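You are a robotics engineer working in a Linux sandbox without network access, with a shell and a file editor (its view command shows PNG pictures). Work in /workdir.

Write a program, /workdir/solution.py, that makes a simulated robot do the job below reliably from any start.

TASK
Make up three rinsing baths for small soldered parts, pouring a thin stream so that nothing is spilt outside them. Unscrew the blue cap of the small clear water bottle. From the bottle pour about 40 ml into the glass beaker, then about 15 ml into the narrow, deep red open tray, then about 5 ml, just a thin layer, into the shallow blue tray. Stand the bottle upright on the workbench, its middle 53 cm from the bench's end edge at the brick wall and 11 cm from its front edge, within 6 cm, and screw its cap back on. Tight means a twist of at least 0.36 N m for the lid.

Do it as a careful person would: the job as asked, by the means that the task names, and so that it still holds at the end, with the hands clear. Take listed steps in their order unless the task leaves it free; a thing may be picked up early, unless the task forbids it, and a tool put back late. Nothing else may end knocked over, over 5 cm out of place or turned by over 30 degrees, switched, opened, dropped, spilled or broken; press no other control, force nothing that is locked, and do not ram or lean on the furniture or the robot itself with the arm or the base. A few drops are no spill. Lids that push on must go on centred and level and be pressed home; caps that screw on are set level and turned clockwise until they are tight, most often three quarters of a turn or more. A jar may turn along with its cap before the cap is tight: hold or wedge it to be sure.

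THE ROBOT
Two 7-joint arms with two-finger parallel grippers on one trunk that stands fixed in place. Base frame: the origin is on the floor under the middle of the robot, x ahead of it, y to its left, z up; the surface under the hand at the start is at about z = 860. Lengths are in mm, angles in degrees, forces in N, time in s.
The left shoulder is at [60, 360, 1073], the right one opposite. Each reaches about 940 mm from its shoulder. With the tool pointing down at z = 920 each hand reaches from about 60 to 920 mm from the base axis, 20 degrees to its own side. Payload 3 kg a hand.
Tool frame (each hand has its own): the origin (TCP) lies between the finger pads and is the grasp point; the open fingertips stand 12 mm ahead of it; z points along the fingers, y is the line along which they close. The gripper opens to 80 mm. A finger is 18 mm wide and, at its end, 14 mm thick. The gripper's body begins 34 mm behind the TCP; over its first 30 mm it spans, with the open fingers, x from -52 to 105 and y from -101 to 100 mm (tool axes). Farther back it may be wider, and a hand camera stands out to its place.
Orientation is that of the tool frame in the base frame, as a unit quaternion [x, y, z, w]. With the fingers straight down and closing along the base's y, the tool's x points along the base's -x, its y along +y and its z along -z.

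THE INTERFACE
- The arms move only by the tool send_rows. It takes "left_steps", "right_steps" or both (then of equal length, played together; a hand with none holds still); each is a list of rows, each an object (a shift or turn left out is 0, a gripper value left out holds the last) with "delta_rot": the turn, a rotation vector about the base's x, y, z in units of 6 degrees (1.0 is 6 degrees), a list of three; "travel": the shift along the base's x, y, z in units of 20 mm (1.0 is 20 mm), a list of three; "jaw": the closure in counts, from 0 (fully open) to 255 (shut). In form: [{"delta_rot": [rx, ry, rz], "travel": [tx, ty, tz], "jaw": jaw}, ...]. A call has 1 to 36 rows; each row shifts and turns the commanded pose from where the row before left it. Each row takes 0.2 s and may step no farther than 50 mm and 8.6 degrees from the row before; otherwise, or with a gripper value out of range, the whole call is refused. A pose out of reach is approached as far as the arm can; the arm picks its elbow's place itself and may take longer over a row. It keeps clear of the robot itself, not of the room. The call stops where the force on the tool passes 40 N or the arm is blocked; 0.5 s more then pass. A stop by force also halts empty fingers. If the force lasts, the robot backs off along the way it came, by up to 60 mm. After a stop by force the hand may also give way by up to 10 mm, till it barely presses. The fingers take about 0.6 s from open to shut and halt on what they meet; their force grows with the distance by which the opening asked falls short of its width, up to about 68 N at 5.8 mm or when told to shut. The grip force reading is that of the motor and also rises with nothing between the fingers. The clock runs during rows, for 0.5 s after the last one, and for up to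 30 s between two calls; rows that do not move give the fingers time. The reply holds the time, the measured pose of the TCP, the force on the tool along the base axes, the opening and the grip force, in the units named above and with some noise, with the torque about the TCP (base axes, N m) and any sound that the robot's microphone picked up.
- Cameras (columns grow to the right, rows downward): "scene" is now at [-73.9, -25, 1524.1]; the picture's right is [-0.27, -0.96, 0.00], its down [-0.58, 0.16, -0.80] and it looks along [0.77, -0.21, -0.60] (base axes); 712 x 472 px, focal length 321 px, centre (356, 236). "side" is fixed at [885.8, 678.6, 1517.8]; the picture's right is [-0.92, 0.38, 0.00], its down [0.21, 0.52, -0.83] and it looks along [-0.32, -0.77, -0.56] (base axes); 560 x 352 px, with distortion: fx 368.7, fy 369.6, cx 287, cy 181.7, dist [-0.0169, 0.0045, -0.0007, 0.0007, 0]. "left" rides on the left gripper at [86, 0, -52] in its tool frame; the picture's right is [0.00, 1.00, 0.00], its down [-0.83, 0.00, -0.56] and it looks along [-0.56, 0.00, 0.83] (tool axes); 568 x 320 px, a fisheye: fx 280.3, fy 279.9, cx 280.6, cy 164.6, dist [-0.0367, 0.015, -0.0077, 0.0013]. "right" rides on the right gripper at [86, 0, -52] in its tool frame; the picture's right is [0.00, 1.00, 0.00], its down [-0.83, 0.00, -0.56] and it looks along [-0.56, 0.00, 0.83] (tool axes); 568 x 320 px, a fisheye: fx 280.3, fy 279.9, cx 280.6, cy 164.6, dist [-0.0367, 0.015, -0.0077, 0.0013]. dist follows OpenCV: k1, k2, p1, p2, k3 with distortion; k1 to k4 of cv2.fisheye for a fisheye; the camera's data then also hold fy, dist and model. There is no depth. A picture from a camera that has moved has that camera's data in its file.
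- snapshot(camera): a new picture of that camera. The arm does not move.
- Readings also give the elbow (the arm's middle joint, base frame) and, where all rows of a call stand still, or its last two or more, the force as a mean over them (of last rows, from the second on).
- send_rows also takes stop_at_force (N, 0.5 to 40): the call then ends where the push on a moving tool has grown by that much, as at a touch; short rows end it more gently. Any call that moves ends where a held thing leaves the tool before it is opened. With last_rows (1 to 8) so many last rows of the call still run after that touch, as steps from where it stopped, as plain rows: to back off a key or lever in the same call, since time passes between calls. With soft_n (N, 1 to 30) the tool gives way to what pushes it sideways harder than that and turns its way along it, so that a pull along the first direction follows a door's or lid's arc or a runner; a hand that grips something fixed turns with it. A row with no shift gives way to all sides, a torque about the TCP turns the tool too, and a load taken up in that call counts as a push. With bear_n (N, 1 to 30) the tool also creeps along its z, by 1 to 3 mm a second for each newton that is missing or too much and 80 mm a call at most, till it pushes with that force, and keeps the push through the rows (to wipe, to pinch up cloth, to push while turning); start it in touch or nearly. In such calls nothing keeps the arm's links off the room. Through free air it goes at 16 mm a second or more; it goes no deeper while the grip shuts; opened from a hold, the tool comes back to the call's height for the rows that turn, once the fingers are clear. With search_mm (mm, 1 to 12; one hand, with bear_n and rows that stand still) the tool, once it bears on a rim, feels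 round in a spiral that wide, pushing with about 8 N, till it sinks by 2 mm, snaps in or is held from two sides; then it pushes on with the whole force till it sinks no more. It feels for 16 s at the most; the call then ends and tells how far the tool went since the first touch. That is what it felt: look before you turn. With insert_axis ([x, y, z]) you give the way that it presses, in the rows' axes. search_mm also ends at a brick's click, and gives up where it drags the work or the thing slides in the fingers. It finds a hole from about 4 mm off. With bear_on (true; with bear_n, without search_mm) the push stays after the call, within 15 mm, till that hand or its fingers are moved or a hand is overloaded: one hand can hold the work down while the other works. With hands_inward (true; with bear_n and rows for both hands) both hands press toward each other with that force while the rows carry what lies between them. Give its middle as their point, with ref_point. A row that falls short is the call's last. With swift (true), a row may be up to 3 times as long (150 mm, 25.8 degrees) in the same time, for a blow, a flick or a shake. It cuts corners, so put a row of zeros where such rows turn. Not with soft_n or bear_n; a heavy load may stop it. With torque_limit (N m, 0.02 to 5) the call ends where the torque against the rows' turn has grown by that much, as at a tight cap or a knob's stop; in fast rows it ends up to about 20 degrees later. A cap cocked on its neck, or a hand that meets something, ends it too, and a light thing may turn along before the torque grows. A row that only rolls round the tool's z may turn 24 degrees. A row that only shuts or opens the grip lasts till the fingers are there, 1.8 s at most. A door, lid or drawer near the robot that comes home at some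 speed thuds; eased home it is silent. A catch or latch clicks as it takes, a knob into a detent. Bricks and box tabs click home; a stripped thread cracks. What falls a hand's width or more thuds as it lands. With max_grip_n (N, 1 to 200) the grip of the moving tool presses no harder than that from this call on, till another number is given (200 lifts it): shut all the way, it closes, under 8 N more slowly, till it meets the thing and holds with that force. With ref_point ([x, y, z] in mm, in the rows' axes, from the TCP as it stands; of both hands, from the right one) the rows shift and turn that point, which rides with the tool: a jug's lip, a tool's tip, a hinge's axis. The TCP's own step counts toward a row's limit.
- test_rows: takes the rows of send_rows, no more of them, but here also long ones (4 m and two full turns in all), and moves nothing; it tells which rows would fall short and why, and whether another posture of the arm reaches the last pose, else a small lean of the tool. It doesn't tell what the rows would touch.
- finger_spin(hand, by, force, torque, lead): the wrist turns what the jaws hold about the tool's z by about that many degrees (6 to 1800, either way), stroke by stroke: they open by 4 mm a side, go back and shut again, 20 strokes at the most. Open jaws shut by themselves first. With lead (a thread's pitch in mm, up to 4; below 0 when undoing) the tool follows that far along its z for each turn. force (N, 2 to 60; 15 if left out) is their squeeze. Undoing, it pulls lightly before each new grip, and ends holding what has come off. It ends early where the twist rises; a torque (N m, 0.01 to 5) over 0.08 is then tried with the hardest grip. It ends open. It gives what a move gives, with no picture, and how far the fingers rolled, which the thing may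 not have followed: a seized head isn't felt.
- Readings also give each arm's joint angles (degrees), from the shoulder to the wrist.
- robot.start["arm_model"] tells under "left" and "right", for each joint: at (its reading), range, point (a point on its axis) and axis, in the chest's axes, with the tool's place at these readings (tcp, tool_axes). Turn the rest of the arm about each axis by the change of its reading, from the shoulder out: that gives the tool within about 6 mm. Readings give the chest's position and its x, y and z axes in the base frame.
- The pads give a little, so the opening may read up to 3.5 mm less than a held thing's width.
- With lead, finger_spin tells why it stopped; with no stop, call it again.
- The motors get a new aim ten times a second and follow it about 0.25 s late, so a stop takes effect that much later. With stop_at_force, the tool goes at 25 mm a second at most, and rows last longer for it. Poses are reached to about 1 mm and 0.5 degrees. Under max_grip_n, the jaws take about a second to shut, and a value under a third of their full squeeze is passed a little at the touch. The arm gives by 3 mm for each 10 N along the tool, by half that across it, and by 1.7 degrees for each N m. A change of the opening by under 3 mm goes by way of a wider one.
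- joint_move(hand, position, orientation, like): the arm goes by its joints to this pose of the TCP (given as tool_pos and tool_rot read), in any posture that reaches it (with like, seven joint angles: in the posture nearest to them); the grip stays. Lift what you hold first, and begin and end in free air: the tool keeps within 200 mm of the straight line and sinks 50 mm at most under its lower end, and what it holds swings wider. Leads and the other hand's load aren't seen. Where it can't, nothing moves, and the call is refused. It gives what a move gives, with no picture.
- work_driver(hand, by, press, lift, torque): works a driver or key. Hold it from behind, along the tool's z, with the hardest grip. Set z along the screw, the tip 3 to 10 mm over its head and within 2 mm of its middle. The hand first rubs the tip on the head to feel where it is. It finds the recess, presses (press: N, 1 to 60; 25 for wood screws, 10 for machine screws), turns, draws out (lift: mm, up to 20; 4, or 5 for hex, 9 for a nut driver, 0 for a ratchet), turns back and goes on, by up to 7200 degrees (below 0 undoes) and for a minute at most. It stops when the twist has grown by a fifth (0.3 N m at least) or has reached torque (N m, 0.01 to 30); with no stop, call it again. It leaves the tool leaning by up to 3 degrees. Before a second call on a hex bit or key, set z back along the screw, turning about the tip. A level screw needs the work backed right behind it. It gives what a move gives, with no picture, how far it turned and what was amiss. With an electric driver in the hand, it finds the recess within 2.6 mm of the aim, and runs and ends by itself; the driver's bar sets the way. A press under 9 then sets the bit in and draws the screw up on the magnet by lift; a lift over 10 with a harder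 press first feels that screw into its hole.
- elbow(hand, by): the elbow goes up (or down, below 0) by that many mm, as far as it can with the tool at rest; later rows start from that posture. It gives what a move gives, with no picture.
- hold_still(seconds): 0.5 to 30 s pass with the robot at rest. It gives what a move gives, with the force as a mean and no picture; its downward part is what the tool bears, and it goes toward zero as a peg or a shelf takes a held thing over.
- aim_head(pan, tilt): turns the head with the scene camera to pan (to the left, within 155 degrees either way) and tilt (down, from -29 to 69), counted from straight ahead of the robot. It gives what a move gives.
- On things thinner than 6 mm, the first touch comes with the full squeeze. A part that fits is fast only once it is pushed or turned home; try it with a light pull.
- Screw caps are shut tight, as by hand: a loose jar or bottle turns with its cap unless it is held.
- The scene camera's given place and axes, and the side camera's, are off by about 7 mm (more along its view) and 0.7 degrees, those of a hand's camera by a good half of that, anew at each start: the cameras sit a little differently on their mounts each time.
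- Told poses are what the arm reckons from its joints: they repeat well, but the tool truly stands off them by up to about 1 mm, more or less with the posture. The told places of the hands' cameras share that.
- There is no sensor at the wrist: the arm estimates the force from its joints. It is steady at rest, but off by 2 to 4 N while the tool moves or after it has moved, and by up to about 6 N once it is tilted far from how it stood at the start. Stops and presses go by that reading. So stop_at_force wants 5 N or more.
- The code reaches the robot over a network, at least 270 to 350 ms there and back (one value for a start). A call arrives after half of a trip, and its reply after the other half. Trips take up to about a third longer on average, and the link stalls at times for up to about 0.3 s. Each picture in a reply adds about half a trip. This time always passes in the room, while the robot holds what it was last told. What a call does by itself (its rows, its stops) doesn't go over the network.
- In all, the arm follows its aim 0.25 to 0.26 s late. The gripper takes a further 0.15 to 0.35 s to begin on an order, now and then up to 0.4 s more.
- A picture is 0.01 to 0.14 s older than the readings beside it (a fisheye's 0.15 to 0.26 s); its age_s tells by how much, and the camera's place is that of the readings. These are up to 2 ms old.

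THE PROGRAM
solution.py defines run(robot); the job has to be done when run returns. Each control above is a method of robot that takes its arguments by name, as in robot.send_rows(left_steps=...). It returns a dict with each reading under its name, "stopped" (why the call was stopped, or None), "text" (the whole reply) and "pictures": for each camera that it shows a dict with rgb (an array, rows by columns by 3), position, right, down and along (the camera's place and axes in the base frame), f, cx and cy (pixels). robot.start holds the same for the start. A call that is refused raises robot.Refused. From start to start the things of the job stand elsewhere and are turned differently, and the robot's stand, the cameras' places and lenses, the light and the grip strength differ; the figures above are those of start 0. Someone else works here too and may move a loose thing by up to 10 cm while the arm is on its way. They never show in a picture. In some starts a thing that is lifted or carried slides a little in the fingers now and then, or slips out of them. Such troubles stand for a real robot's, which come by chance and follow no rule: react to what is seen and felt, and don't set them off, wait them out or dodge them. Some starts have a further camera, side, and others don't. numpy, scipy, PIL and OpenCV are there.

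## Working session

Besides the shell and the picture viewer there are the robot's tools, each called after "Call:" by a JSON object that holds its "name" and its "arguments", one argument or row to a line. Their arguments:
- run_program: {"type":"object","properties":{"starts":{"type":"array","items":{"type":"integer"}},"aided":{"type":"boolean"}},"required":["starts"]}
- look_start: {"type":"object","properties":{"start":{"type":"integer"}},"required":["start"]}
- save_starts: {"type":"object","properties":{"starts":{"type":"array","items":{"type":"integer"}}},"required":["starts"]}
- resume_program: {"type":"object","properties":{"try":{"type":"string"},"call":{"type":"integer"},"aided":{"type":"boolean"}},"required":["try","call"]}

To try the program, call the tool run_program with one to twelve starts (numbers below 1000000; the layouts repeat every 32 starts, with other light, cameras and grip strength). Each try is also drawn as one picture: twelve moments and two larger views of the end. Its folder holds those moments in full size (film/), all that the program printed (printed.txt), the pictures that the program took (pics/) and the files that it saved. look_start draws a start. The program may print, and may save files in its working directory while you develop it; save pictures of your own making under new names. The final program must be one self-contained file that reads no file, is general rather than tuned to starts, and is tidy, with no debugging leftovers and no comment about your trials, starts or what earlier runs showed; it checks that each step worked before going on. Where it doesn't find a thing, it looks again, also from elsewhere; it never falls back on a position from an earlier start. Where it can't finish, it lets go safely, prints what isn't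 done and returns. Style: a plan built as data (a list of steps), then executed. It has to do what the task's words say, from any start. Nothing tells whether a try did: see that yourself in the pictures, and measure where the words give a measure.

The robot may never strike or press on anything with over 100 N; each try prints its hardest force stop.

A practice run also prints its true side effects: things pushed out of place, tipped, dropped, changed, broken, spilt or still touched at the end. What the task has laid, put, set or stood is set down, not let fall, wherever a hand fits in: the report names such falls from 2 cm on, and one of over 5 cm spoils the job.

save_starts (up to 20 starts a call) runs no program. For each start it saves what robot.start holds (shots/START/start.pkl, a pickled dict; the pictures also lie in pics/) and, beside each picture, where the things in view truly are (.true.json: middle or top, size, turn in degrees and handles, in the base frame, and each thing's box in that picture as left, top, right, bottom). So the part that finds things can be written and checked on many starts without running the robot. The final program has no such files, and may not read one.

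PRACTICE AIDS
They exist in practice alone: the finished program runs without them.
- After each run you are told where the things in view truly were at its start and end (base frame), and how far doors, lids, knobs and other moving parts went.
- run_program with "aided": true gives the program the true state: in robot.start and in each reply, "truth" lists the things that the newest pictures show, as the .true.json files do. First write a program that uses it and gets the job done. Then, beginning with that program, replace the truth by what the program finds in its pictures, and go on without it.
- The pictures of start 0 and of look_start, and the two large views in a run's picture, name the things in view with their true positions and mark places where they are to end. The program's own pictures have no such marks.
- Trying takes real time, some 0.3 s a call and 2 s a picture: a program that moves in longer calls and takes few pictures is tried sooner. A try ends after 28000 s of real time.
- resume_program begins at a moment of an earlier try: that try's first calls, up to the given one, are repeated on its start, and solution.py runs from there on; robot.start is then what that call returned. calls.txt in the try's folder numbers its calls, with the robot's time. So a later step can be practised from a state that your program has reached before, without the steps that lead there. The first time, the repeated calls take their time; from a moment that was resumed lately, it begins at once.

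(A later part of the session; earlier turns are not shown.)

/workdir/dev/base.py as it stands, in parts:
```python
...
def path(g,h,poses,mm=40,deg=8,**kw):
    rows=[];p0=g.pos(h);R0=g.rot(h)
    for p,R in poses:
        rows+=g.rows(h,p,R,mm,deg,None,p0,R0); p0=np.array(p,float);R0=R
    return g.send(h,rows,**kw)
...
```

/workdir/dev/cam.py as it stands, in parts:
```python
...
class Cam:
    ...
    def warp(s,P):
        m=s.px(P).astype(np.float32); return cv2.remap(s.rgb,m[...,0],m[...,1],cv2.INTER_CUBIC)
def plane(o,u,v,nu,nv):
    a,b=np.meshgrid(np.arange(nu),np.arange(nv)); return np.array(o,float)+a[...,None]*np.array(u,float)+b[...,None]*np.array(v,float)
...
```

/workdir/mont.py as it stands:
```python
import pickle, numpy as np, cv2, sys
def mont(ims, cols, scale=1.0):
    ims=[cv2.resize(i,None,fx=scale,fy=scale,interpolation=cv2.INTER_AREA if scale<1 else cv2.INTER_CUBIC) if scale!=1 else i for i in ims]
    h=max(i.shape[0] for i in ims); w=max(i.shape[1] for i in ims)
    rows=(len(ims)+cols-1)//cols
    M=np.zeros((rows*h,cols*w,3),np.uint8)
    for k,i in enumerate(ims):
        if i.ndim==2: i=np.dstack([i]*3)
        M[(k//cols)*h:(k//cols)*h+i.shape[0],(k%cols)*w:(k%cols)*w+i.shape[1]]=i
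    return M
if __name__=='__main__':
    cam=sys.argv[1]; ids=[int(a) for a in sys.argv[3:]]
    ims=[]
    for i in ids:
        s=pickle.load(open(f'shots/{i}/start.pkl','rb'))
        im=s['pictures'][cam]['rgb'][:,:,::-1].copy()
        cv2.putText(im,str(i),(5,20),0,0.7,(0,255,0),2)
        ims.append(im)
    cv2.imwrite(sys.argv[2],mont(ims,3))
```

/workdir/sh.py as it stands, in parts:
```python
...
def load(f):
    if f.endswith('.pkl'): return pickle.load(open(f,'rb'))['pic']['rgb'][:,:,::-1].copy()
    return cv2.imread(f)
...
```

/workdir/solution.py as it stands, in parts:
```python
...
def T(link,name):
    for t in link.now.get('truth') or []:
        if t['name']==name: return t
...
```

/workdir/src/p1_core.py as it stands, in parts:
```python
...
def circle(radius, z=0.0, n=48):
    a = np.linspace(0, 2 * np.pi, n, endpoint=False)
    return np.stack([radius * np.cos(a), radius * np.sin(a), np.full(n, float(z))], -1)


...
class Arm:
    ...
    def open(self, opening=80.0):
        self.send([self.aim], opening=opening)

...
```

```bash
cd /workdir && grep '^P' runs/013_start20/printed.txt | cut -c1-40; ls runs/013_start20; cat sh.py; python sh.py v/a.png 3 1 runs/013_start20/w{0,1,2,3,4,5,6}.pkl
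```

```text
P 1 158.1 79.88 [-8.8, 11.2, 12.5, 120.3
P 1 161.5 84.85 [-10.4, 12.2, 13.5, 118.
P 1 161.5 84.85 [-10.4, 12.2, 13.5, 118.
P 1 172.8 84.85 [-10.4, 12.2, 13.5, 118.
P 1 172.8 84.85 [-10.4, 12.2, 13.5, 118.
P 1 174.6 79.0 [-8.6, 10.9, 12.4, 120.9,
P 2 243.6 79.74 [-8.5, 11.6, 12.3, 119.8
P 2 247.9 86.78 [-10.6, 12.9, 13.7, 116.
P 2 247.9 86.78 [-10.6, 12.9, 13.7, 116.
P 2 259.2 86.78 [-10.6, 12.9, 13.7, 116.
P 2 259.2 86.78 [-10.6, 12.9, 13.7, 116.
P 2 261.1 80.93 [-8.7, 11.8, 12.6, 119.3
P 3 329.7 80.25 [-6.3, 11.3, 9.9, 120.1,
P 3 334.3 88.1 [-8.7, 12.7, 11.3, 116.1,
P 3 334.3 88.1 [-8.7, 12.7, 11.3, 116.1,
P 3 365.5 88.15 [-8.7, 12.7, 11.3, 116.1
P 3 365.5 88.15 [-8.7, 12.7, 11.3, 116.1
P 3 367.4 82.25 [-6.9, 11.6, 10.3, 119.4
P 4 436.9 79.85 [-5.3, 11.4, 9.1, 119.9,
P 4 442.7 91.09 [-8.8, 13.6, 11.0, 113.6
P 4 442.7 91.09 [-8.8, 13.6, 11.0, 113.6
P 4 448.0 91.09 [-8.8, 13.6, 11.0, 113.6
P 4 448.0 91.09 [-8.8, 13.6, 11.0, 113.6
P 4 449.9 85.24 [-7.1, 12.5, 10.1, 117.5
P 5 517.2 79.73 [-4.4, 11.3, 8.1, 120.2,
P 5 523.1 91.23 [-7.9, 13.5, 10.1, 113.7
P 5 523.1 91.23 [-7.9, 13.5, 10.1, 113.7
P 5 544.4 91.23 [-7.9, 13.5, 10.1, 113.8
P 5 544.4 91.23 [-7.9, 13.5, 10.1, 113.8
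P 5 546.4 85.28 [-6.0, 12.4, 9.1, 117.6,
P 6 616.0 79.99 [-3.8, 11.1, 7.4, 120.4,
P 6 623.0 94.05 [-8.0, 14.0, 9.6, 111.9,
P 6 623.0 94.05 [-8.0, 14.0, 9.6, 111.9,
P 6 629.3 94.0 [-8.0, 14.0, 9.6, 111.9, 
P 6 629.3 94.0 [-8.0, 14.0, 9.6, 111.9, 
P 6 631.2 88.1 [-6.3, 12.7, 9.0, 116.1, 
calls.txt
film
film.png
g0b_0.pkl
g0b_1.pkl
g1a_0.pkl
g1a_1.pkl
g1b_0.pkl
g1b_1.pkl
g2a_0.pkl
g2a_1.pkl
g2b_0.pkl
g2b_1.pkl
g3a_0.pkl
g3a_1.pkl
g3b_0.pkl
g3b_1.pkl
g4a_0.pkl
g4a_1.pkl
g4b_0.pkl
g4b_1.pkl
g5a_0.pkl
g5a_1.pkl
g5b_0.pkl
g5b_1.pkl
g6a_0.pkl
g6a_1.pkl
g6b_0.pkl
g6b_1.pkl
p1_0.pkl
p1_1.pkl
p2_0.pkl
p2_1.pkl
p3_0.pkl
p3_1.pkl
p4_0.pkl
p4_1.pkl
p5_0.pkl
p5_1.pkl
p6_0.pkl
p6_1.pkl
pics
printed.txt
s0.pkl
s1.pkl
s2.pkl
s3.pkl
s4.pkl
s5.pkl
s6.pkl
solution.py
v1.pkl
v2.pkl
v3.pkl
v4.pkl
v5.pkl
v6.pkl
w0.pkl
w1.pkl
w2.pkl
w3.pkl
w4.pkl
w5.pkl
w6.pkl
import sys,pickle,cv2,glob,os
from mont import mont
def load(f):
    if f.endswith('.pkl'): return pickle.load(open(f,'rb'))['pic']['rgb'][:,:,::-1].copy()
    return cv2.imread(f)
if __name__=='__main__':
    out=sys.argv[1]; cols=int(sys.argv[2]); sc=float(sys.argv[3]); ims=[]
    for f in sys.argv[4:]:
        crop=None
        if '@' in f: f,c=f.split('@'); crop=[int(a) for a in c.split(',')]
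        im=load(f)
        if crop: im=im[crop[1]:crop[3],crop[0]:crop[2]].copy()
        im=cv2.resize(im,None,fx=sc,fy=sc,interpolation=cv2.INTER_CUBIC if sc>=1 else cv2.INTER_AREA)
        cv2.putText(im,os.path.basename(f)[:-4],(3,14),0,0.5,(0,200,0),1)
        ims.append(im)
    cv2.imwrite(out,mont(ims,cols))
```

View /workdir/v/a.png

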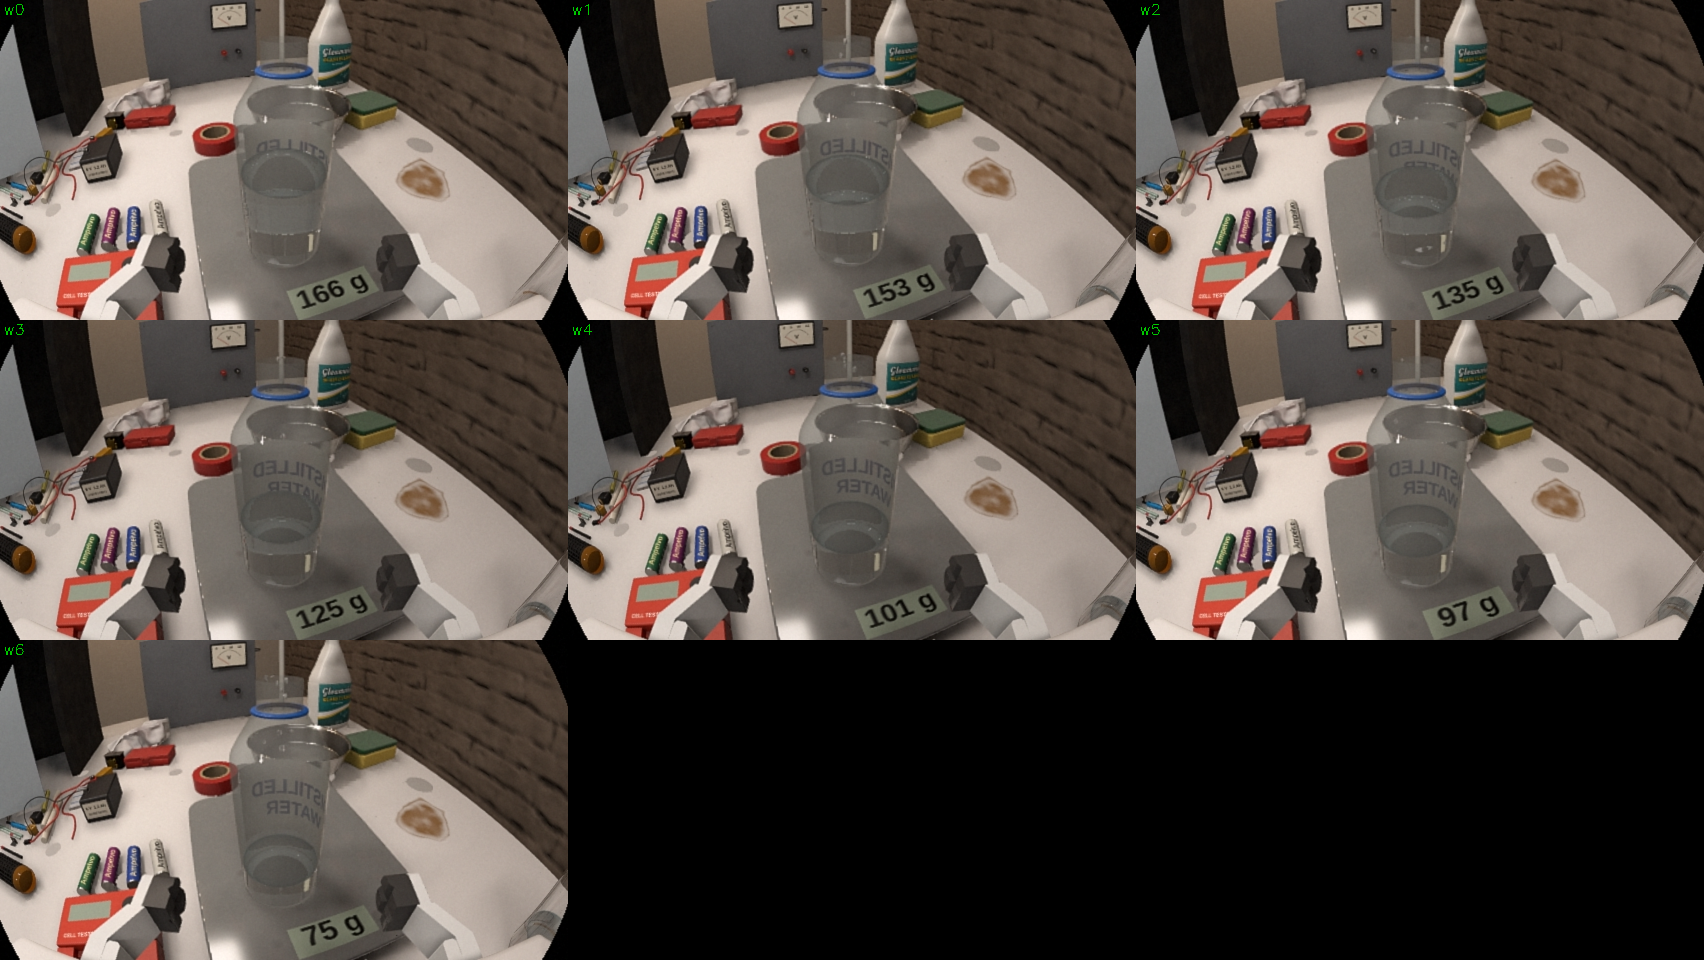

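```bash
cd /workdir && python sh.py v/a.png 3 1 runs/013_start20/g{0b,1a,1b,2a,3a,4a,5a,6a,6b}_1.pkl; python sh.py v/b.png 3 1 runs/013_start20/p{1,2,3,4,6}_{0,1}.pkl runs/013_start20/v1.pkl
```

```text
(no output)
```

View /workdir/v/a.png

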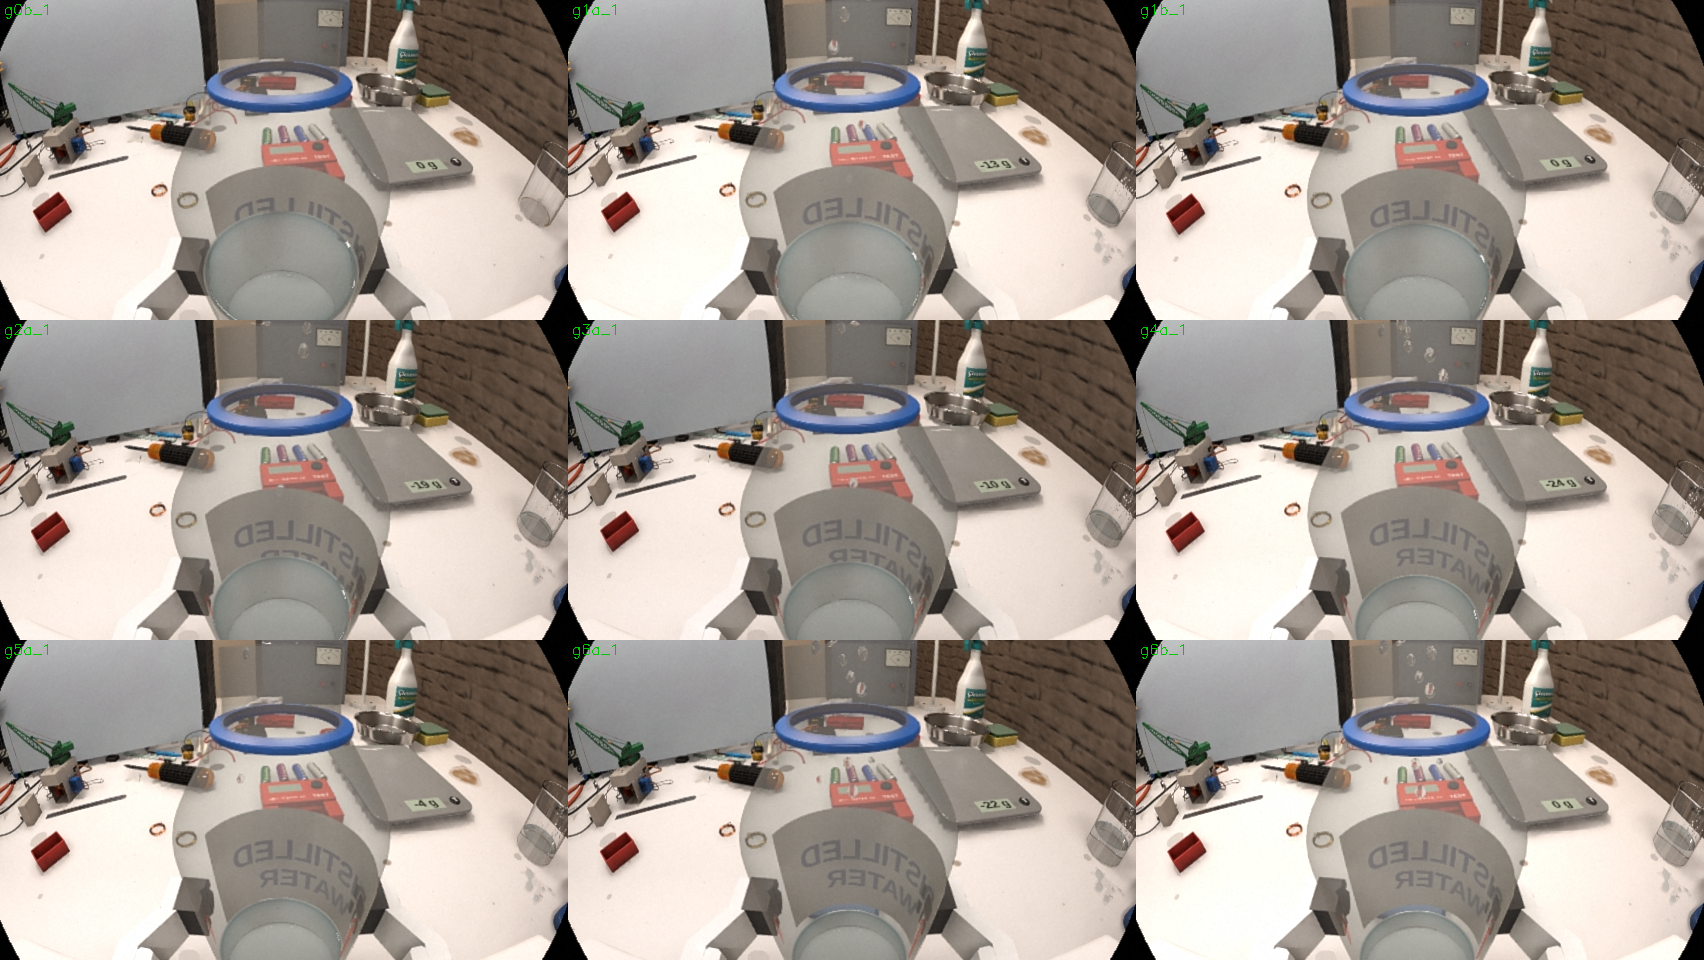

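View /workdir/v/b.png

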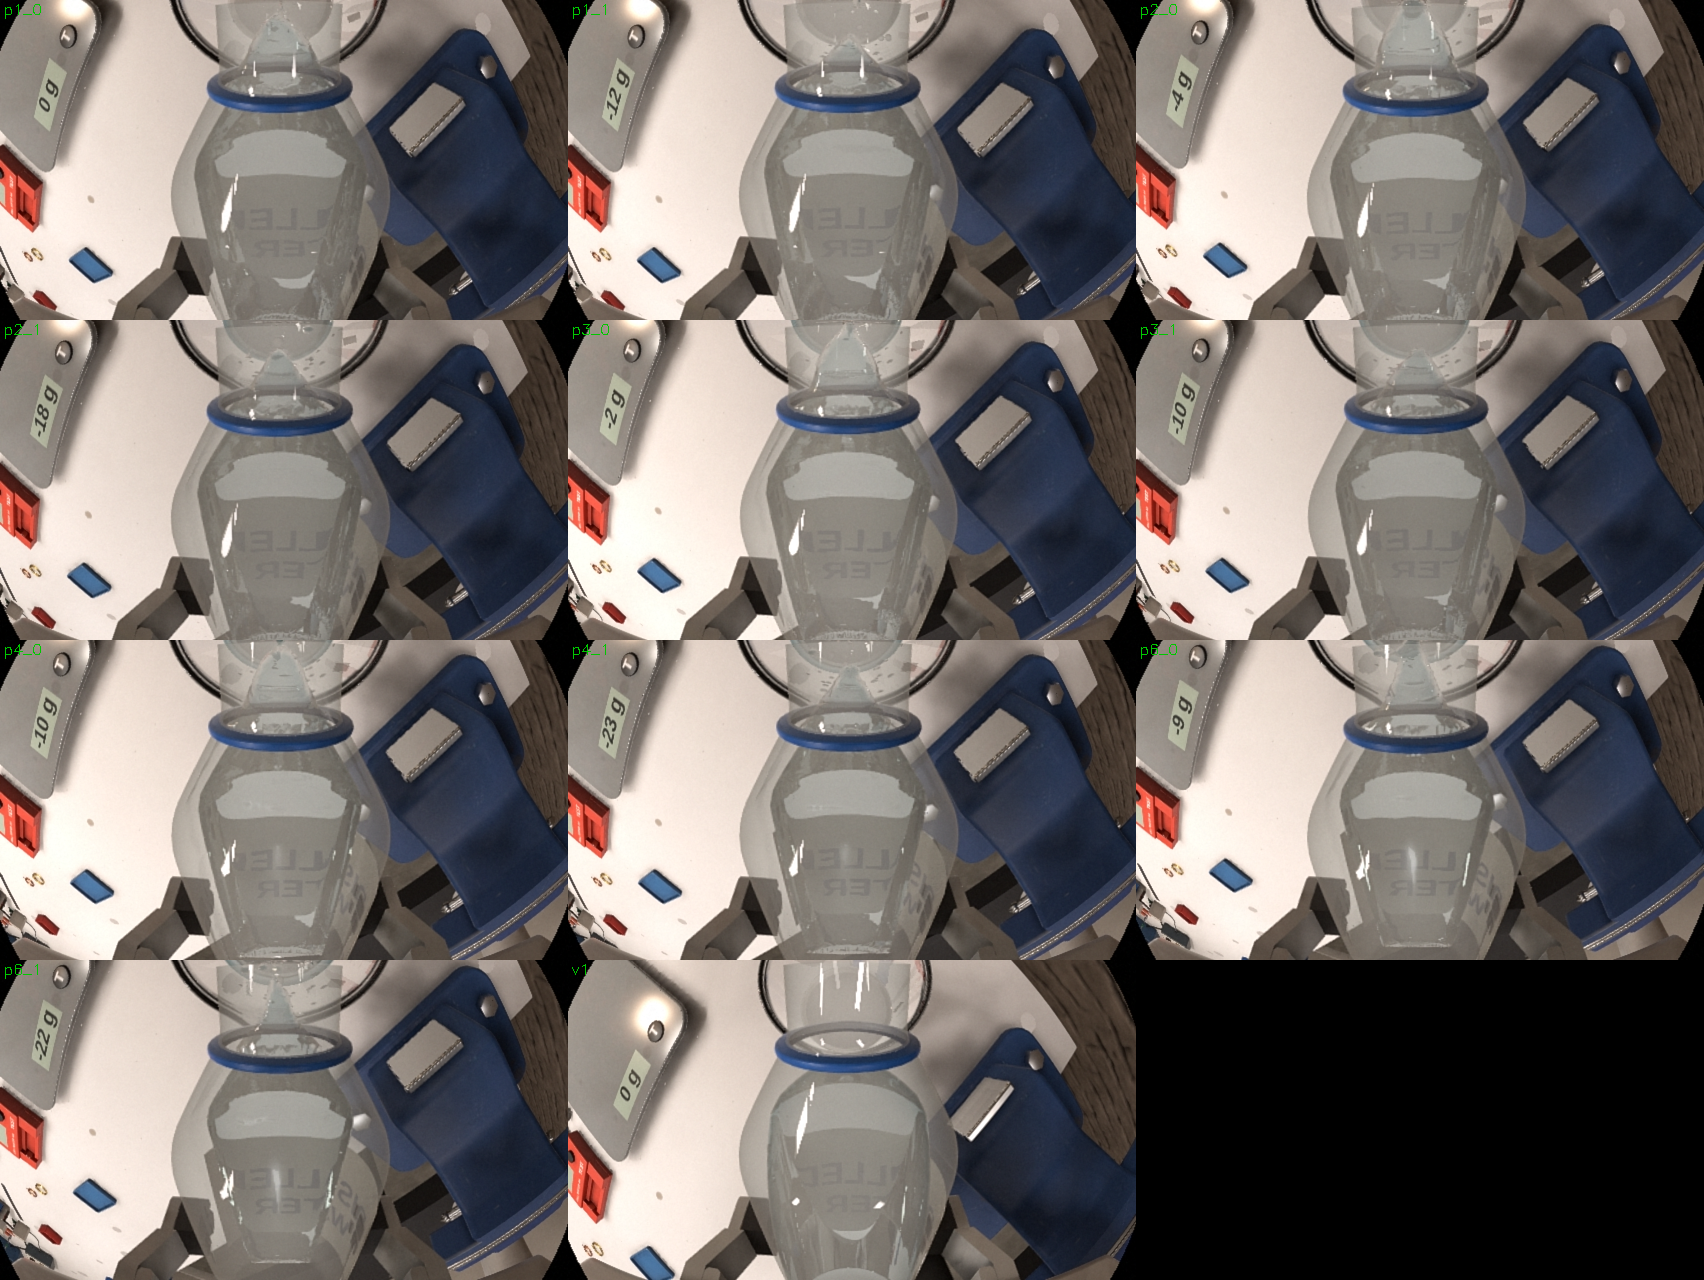

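```bash
cd /workdir && python sh.py v/a.png 4 4 runs/013_start20/g{0b,1a,2a,3a,4a,5a,6a,6b}_1.pkl@468,130,568,290; ls runs/013_start20/film
```

```text
00_0s.png
01_26s.png
02_60s.png
03_81s.png
04_104s.png
05_138s.png
06_207s.png
07_259s.png
08_324s.png
09_431s.png
10_610s.png
11_687s.png
```

View /workdir/v/a.png

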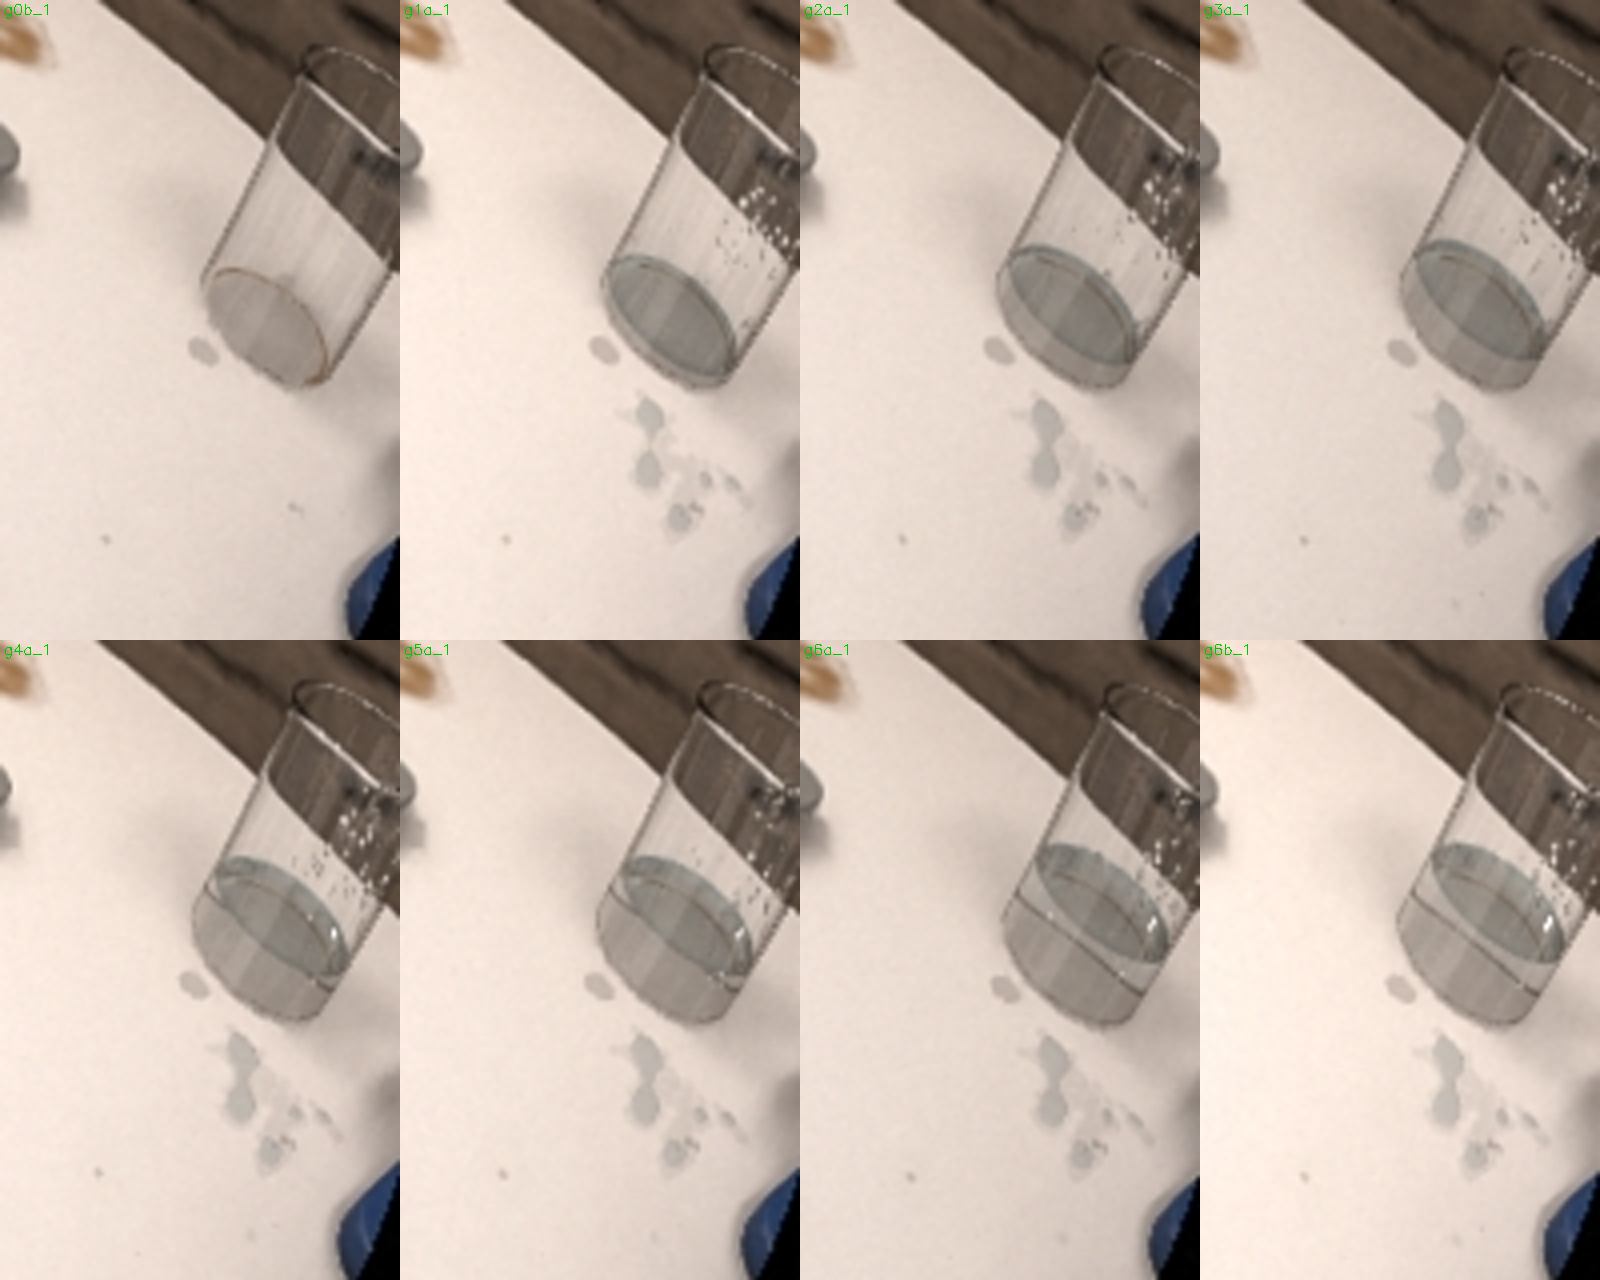

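View /workdir/runs/013_start20/film.png

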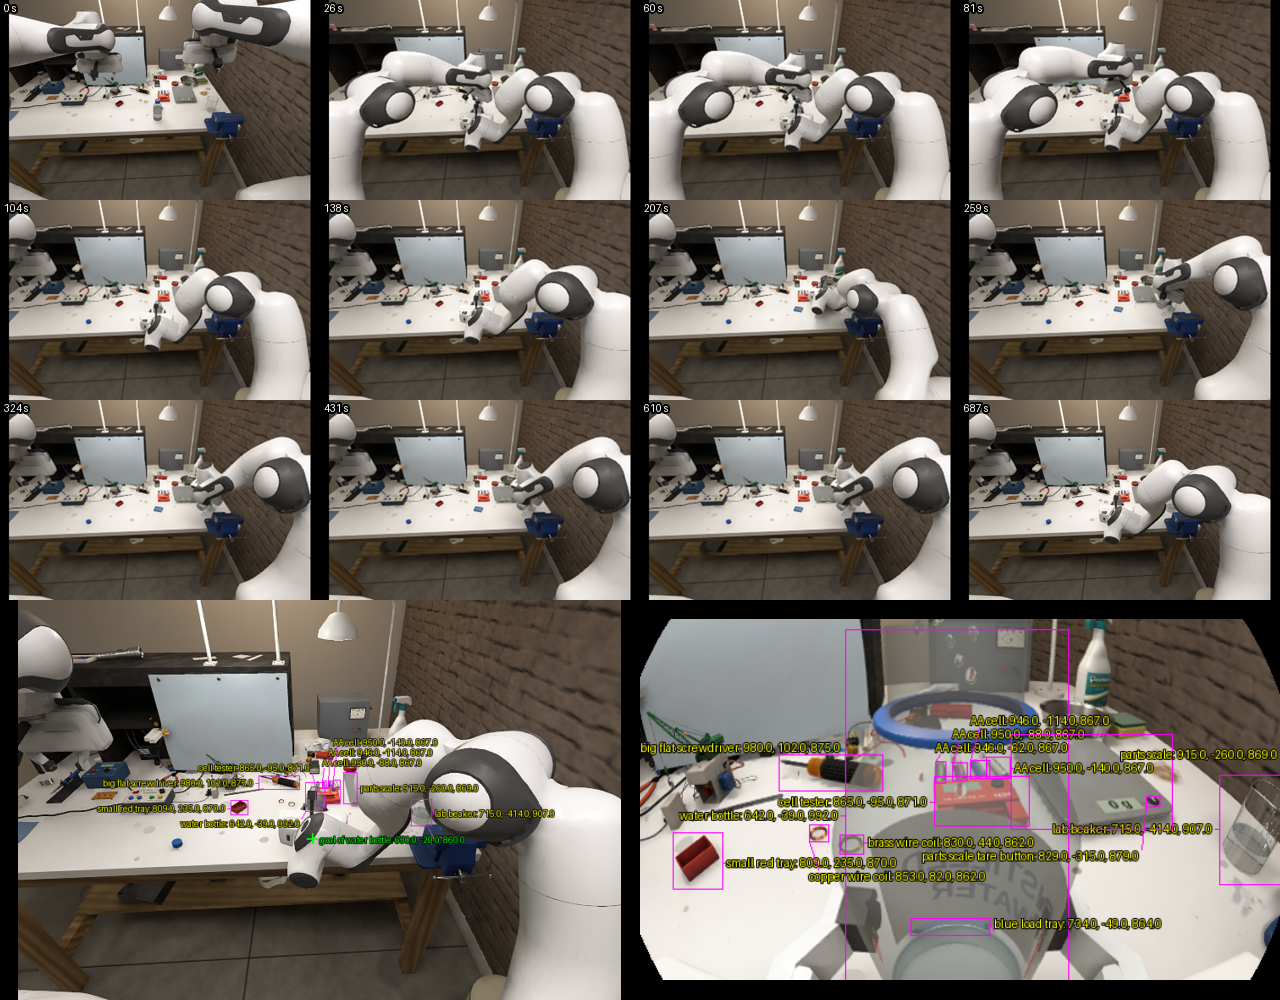

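```bash
cd /workdir && cat > t1.py <<'E'
import sys; sys.path.insert(0,'dev')
from cam import *
from mont import mont
ims=[]
for n in ('g0b_1','g1a_1','g2a_1','g6a_1','v1','v2','v3','v6'):
    d=pickle.load(open(f'runs/013_start20/{n}.pkl','rb')); c=Cam(d['pic'])
    P=plane([715+60,-414+160,860],[0,-.5,0],[-.5,0,0],440,440)
    im=c.warp(P)[:,:,::-1].copy()
    def q(x,y): return (int((-414+160-y)*2),int((775-x)*2))
    cv2.circle(im,q(715,-414),71,(0,0,255),1)
    u=np.array([np.cos(np.radians(-50)),np.sin(np.radians(-50))])
    for s in (-10,-30,-50,-70,-90,-110): cv2.circle(im,q(*(np.array([715,-414])+s*u)),2,(0,160,0),-1)
    cv2.putText(im,n,(3,14),0,0.5,(0,200,0),1)
    ims.append(im)
cv2.imwrite('v/a.png',mont(ims,4))
E
python t1.py
```

```text
(no output)
```

View /workdir/v/a.png

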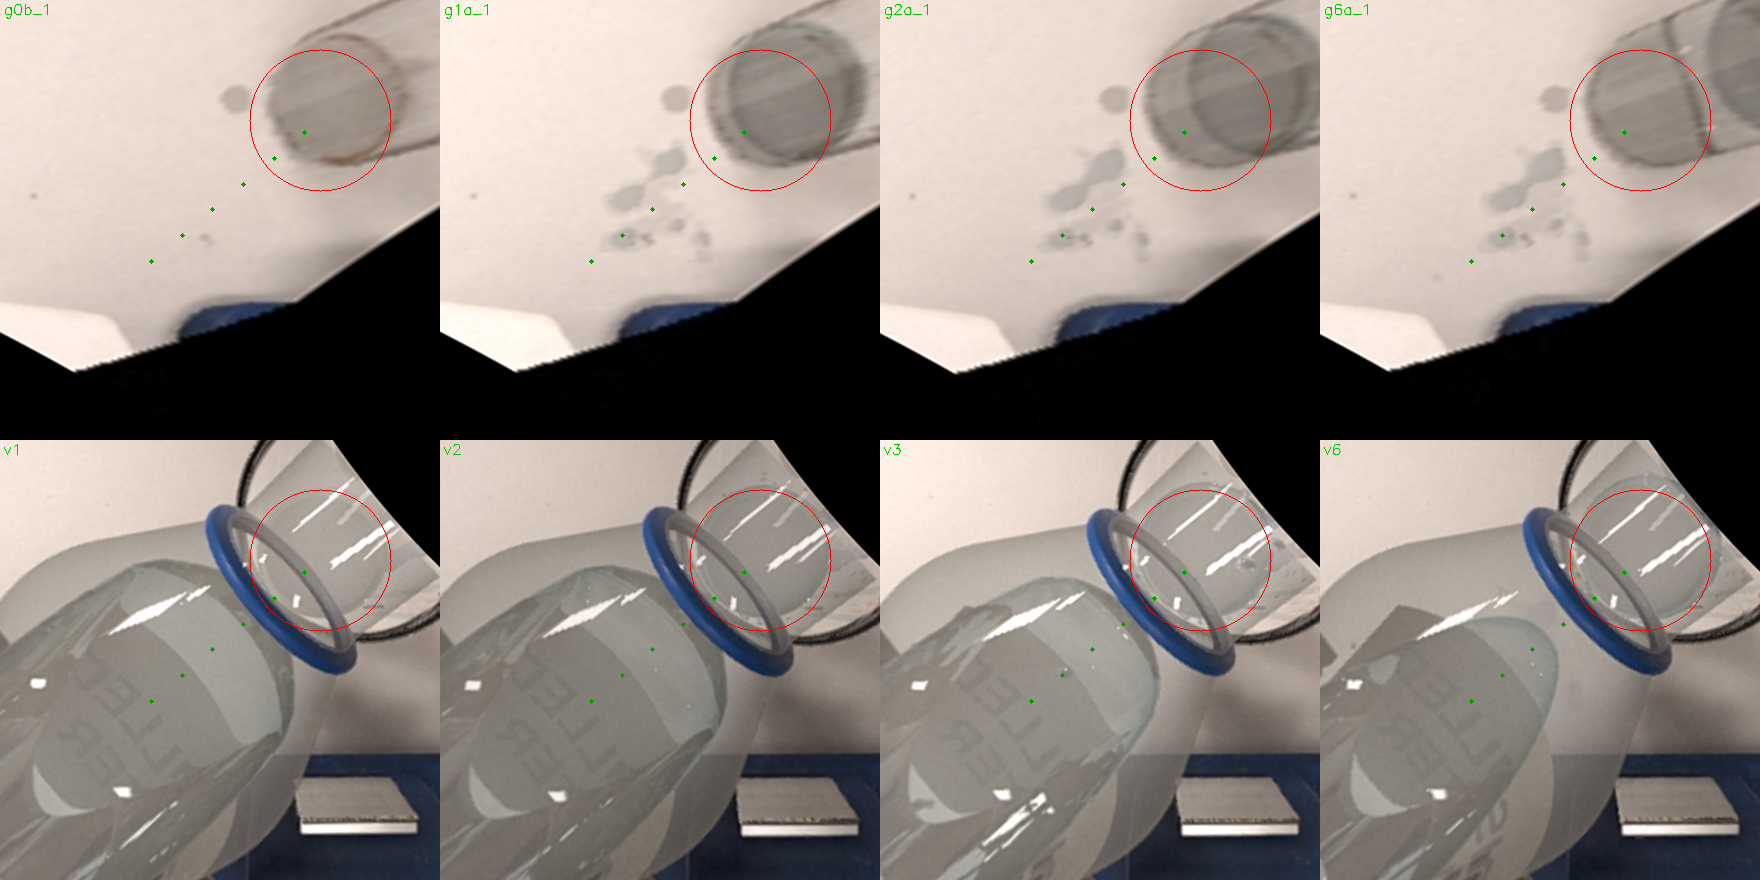

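```bash
cd /workdir && grep -E '^(grasp|scale| right)' runs/013_start20/printed.txt | cut -c1-70; sed -n 49,110p runs/013_start20/calls.txt | tr '\n' ';'
```

```text
 right [642.7, -38.8, 922.2] [0.704, -0.048, 0.707, 0.047] [19.7, 32.8
scale right [885.4, -240.5, 940.2] [0.698, -0.112, 0.699, 0.112] [5.4,
grasp right [885.1, -239.3, 940.7] [0.7, -0.111, 0.697, 0.11] [6.5, 49
scale right [884.2, -240.7, 940.6] [0.699, -0.106, 0.699, 0.106] [6.0,
grasp right [885.5, -240.4, 941.0] [0.699, -0.109, 0.699, 0.109] [7.2,
scale right [885.6, -240.0, 941.1] [0.698, -0.11, 0.699, 0.112] [6.6, 
grasp right [885.6, -239.9, 940.9] [0.698, -0.111, 0.698, 0.111] [7.7,
scale right [884.6, -240.5, 941.3] [0.699, -0.108, 0.699, 0.109] [7.2,
grasp right [884.6, -240.5, 940.4] [0.698, -0.111, 0.698, 0.112] [8.4,
scale right [884.8, -241.1, 940.7] [0.699, -0.11, 0.698, 0.112] [8.1, 
grasp right [885.2, -239.6, 941.0] [0.698, -0.109, 0.698, 0.112] [9.2,
scale right [884.6, -240.5, 941.1] [0.699, -0.11, 0.698, 0.111] [8.7, 
grasp right [885.2, -240.1, 940.8] [0.697, -0.112, 0.7, 0.11] [9.8, 49
scale right [884.7, -239.4, 940.9] [0.699, -0.109, 0.699, 0.109] [9.1,
grasp right [885.1, -240.0, 940.7] [0.698, -0.111, 0.698, 0.111] [10.1
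49 97.8 s send_rows;50 98.8 s send_rows;51 99.8 s send_rows;52 101.2 s send_rows;53 102.2 s send_rows;54 103.3 s send_rows;55 104.4 s send_rows;56 105.5 s send_rows;57 107.5 s send_rows;58 109.3 s send_rows;59 113.0 s send_rows;60 114.8 s send_rows;61 117.5 s send_rows;62 118.9 s send_rows;63 121.7 s hold_still;64 124.3 s send_rows;65 124.7 s snapshot;66 127.4 s send_rows;67 128.4 s send_rows;68 129.5 s send_rows;69 130.5 s send_rows;70 132.3 s send_rows;71 132.6 s snapshot;72 134.6 s send_rows;73 138.2 s send_rows;74 139.3 s send_rows;75 140.6 s hold_still;76 140.9 s snapshot;77 145.8 s hold_still;78 146.1 s snapshot;79 152.3 s send_rows;80 152.7 s snapshot;81 155.3 s send_rows;82 158.1 s hold_still;83 161.5 s send_rows;84 161.8 s snapshot;85 172.8 s hold_still;86 173.1 s snapshot;87 174.6 s send_rows;88 176.4 s hold_still;89 178.8 s send_rows;90 184.4 s send_rows;91 186.5 s send_rows;92 187.8 s hold_still;93 188.1 s snapshot;94 193.1 s hold_still;95 193.4 s snapshot;96 194.5 s send_rows;97 198.2 s send_rows;98 200.0 s send_rows;99 202.8 s send_rows;100 204.2 s send_rows;101 207.0 s hold_still;102 209.6 s send_rows;103 210.0 s snapshot;104 212.8 s send_rows;105 213.9 s send_rows;106 214.9 s send_rows;107 216.0 s send_rows;108 217.8 s send_rows;109 218.1 s snapshot;110 220.0 s send_rows;
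```

```bash
cd /workdir && ls -l --time-style=full-iso solution.py runs/013_start20/{solution.py,w0.pkl,w1.pkl,w6.pkl,film.png,calls.txt} v/b.png | awk '{print $7,$9}'; cat > dev/fit1.py <<'E'
import numpy as np, pickle, re, math
from scipy.optimize import least_squares
def table(rb,z0,zs,zn,rn,lipz=148,rl=None):
    z=np.linspace(z0,lipz,300); r=np.interp(z,[z0,zs,zn,lipz],[rb,rb,rn,rn]); dz=z[1]-z[0]
    def V(th,h):  # volume below plane h above lip
        t=np.radians(th)
        # height of point (x up-ish, z): z*cos t + x*sin t ; lip at x=-rn,z=lipz
        x=(h+(lipz-z)*np.cos(t))/np.sin(t)-rn
        c=np.clip(x/r,-1,1); A=r*r*(np.pi/2+np.arcsin(c)+c*np.sqrt(1-c*c))
        return np.trapezoid(A,z)/1000
    return V
V=table(27.2,1,105,129,11.5)
for th in range(82,96): print(th,[round(V(th,h),1) for h in (0,1,2)])
# precise angles from pictures
R='runs/013_start20/'
def ang(n):
    d=pickle.load(open(R+n+'.pkl','rb')); p=d['pic']
    M=np.array([p['right'],p['down'],p['along']]).T
    a=math.atan2(0.56,0.83)
    return d['read']['time_s'],M
Ms=[ang('s%d'%i)[1] for i in range(7)]
for n in range(1,7):
    ax=Ms[n-1].T@[0,0,1]
    print(n,[(ang('p%d_%d'%(n,j))[0],round(math.degrees(math.acos((ang('p%d_%d'%(n,j))[1]@ax)[2])),3)) for j in (0,1)],np.round(ax,4))
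E
python dev/fit1.py
```

```text
00:00:00.000000000 runs/013_start20/calls.txt
00:00:00.000000000 runs/013_start20/film.png
13:36:23.396827338 runs/013_start20/solution.py
13:40:37.368839677 runs/013_start20/w0.pkl
13:46:56.374153060 runs/013_start20/w1.pkl
14:15:00.219555962 runs/013_start20/w6.pkl
13:35:45.539483158 solution.py
14:22:02.919569031 v/b.png
82 [np.float64(140.1), np.float64(146.8), np.float64(153.6)]
83 [np.float64(130.1), np.float64(136.8), np.float64(143.6)]
84 [np.float64(120.2), np.float64(126.9), np.float64(133.6)]
85 [np.float64(110.2), np.float64(116.9), np.float64(123.7)]
86 [np.float64(100.4), np.float64(107.0), np.float64(113.7)]
87 [np.float64(90.7), np.float64(97.2), np.float64(103.8)]
88 [np.float64(81.2), np.float64(87.5), np.float64(94.0)]
89 [np.float64(71.8), np.float64(78.0), np.float64(84.4)]
90 [np.float64(62.7), np.float64(68.8), np.float64(75.0)]
91 [np.float64(54.0), np.float64(59.8), np.float64(65.9)]
92 [np.float64(45.6), np.float64(51.1), np.float64(57.0)]
93 [np.float64(37.6), np.float64(42.9), np.float64(48.5)]
94 [np.float64(30.2), np.float64(35.2), np.float64(40.5)]
95 [np.float64(23.4), np.float64(28.0), np.float64(32.9)]
1 [(161.5, 84.488), (172.8, 84.488)] [ 0.0012 -0.8238 -0.5669]
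2 [(247.9, 86.864), (259.2, 86.86)] [-0.0012 -0.8275 -0.5614]
3 [(334.3, 88.241), (365.5, 88.228)] [-2.000e-04 -8.289e-01 -5.594e-01]
4 [(442.7, 91.169), (448.0, 91.169)] [ 0.0023 -0.8283 -0.5603]
5 [(523.1, 91.257), (544.4, 91.252)] [ 0.0048 -0.8277 -0.561 ]
6 [(623.0, 94.283), (629.3, 94.283)] [-0.0032 -0.8301 -0.5577]
```

```bash
cd /workdir && python - <<'E'
import glob,os,pickle
for R in ('013_start20','012_start20','007_start0','008_start0'):
    fs=sorted(glob.glob(f'runs/{R}/*.pkl'),key=os.path.getmtime); t0=os.path.getmtime(f'runs/{R}/solution.py'); last=(t0,0); out=[]
    for f in fs:
        d=pickle.load(open(f,'rb')); 
        try: ts=d['read']['time_s']
        except: continue
        m=os.path.getmtime(f)
        out.append('%s:%.0f/%.1f'%(os.path.basename(f)[:-4],m-last[0],ts-last[1])); last=(m,ts)
    print(R,' '.join(out[:48]))
E
nproc; uptime; ps aux --sort=-%cpu | head -5
```

```text
013_start20 w0:254/124.3 s0:14/8.0 g0b_0:16/8.3 g0b_1:10/5.2 v1:11/6.5 p1_0:68/9.2 p1_1:152/11.3 g1a_0:69/15.0 g1a_1:9/5.3 w1:30/16.5 s1:15/8.2 g1b_0:19/8.2 g1b_1:10/5.3 v2:11/6.6 p2_0:68/10.0 p2_1:169/11.3 g2a_0:75/15.3 g2a_1:13/5.2 w2:36/16.4 s2:16/8.0 g2b_0:24/8.2 g2b_1:12/5.3 v3:18/6.4 p3_0:89/10.3 p3_1:126/31.2 g3a_0:47/15.4 g3a_1:9/5.3 w3:23/16.7 s3:13/8.2 g3b_0:14/8.3 g3b_1:8/5.2 v4:11/6.6 p4_0:65/11.5 p4_1:54/5.3 g4a_0:60/15.6 g4a_1:10/5.2 w4:28/16.5 s4:10/6.1 g4b_0:13/8.4 g4b_1:9/5.4 v5:11/6.4 p5_0:65/11.5 p5_1:91/21.3 g5a_0:61/15.7 g5a_1:10/5.2 w5:34/16.7 s5:16/8.2 g5b_0:22/8.3
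012_start20 pre:14/10.6 at:6/3.0 held:5/2.3 above:14/4.5 u0:29/12.1 u1:30/10.6 u2:26/11.1 u3:24/10.7 u4:31/11.0 open:11/4.8 capheld:3/0.0 capdown:32/12.7
007_start0 a0:287/140.3 a1:2/0.0 a2:17/10.0 a3:8/6.0 a4:5/3.2 l62:28/19.6 r62:2/0.0 l64:6/5.0 r64:2/0.0 l66:6/5.1 r66:2/0.0 l68:7/4.9 r68:2/0.0 l70:7/4.9 r70:2/0.0 l72:18/5.2 r72:3/0.0 l74:17/5.1 r74:2/0.0 l76:18/5.1 r76:3/0.0 l78:21/5.1 r78:3/0.0 l80:18/4.9 r80:2/0.0 l82:16/5.2 r82:2/0.0 l84:40/5.2 r84:6/0.0
008_start0 r84_0:435/238.1 l84_0:7/0.0 r84_1:17/4.8 l84_1:4/0.0 r84_2:13/4.7 l84_2:3/0.0 r85_0:28/6.2 l85_0:10/0.0 r85_1:50/4.7 l85_1:4/0.0 r85_2:13/4.7 l85_2:3/0.0 r86_0:28/6.2 l86_0:8/0.0 r86_1:66/4.7 l86_1:10/0.0 r86_2:53/4.7 l86_2:5/0.0 r87_0:24/6.1 l87_0:13/0.0 r87_1:64/4.7 l87_1:10/0.0 r87_2:54/4.8 l87_2:3/0.0 r88_0:28/6.0 l88_0:7/0.0 r88_1:51/4.7 l88_1:7/0.0 r88_2:25/4.7 l88_2:4/0.0 r89_0:26/6.0 l89_0:8/0.0 r89_1:45/4.7 l89_1:3/0.0 r89_2:8/4.8 l89_2:2/0.0 r90_0:20/5.9 l90_0:6/0.0 r90_1:48/4.7 l90_1:6/0.0 r90_2:41/4.7 l90_2:7/0.0
2
 14:23:50 up  4:39,  0 users,  load average: 0.00, 0.00, 0.00
USER       PID %CPU %MEM    VSZ   RSS TTY      STAT START   TIME COMMAND
root         1  0.1  0.3  64724 12904 ?        S<Ll 09:44   0:33 /process_api --firecracker-init --addr 0.0.0.0:2024 --max-ws-buffer-size 32768 --block-local-connections --log-vsock-port 5002 --control-vsock-port 5001 --listen-vsock-port 2024 --tcp-readiness-only --auth-required
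root      2290  0.1  0.0      0     0 ?        I    14:21   0:00 [kdamond.0]
root      1788  0.0  0.0      0     0 ?        I    13:09   0:00 [kworker/1:0-events]
```

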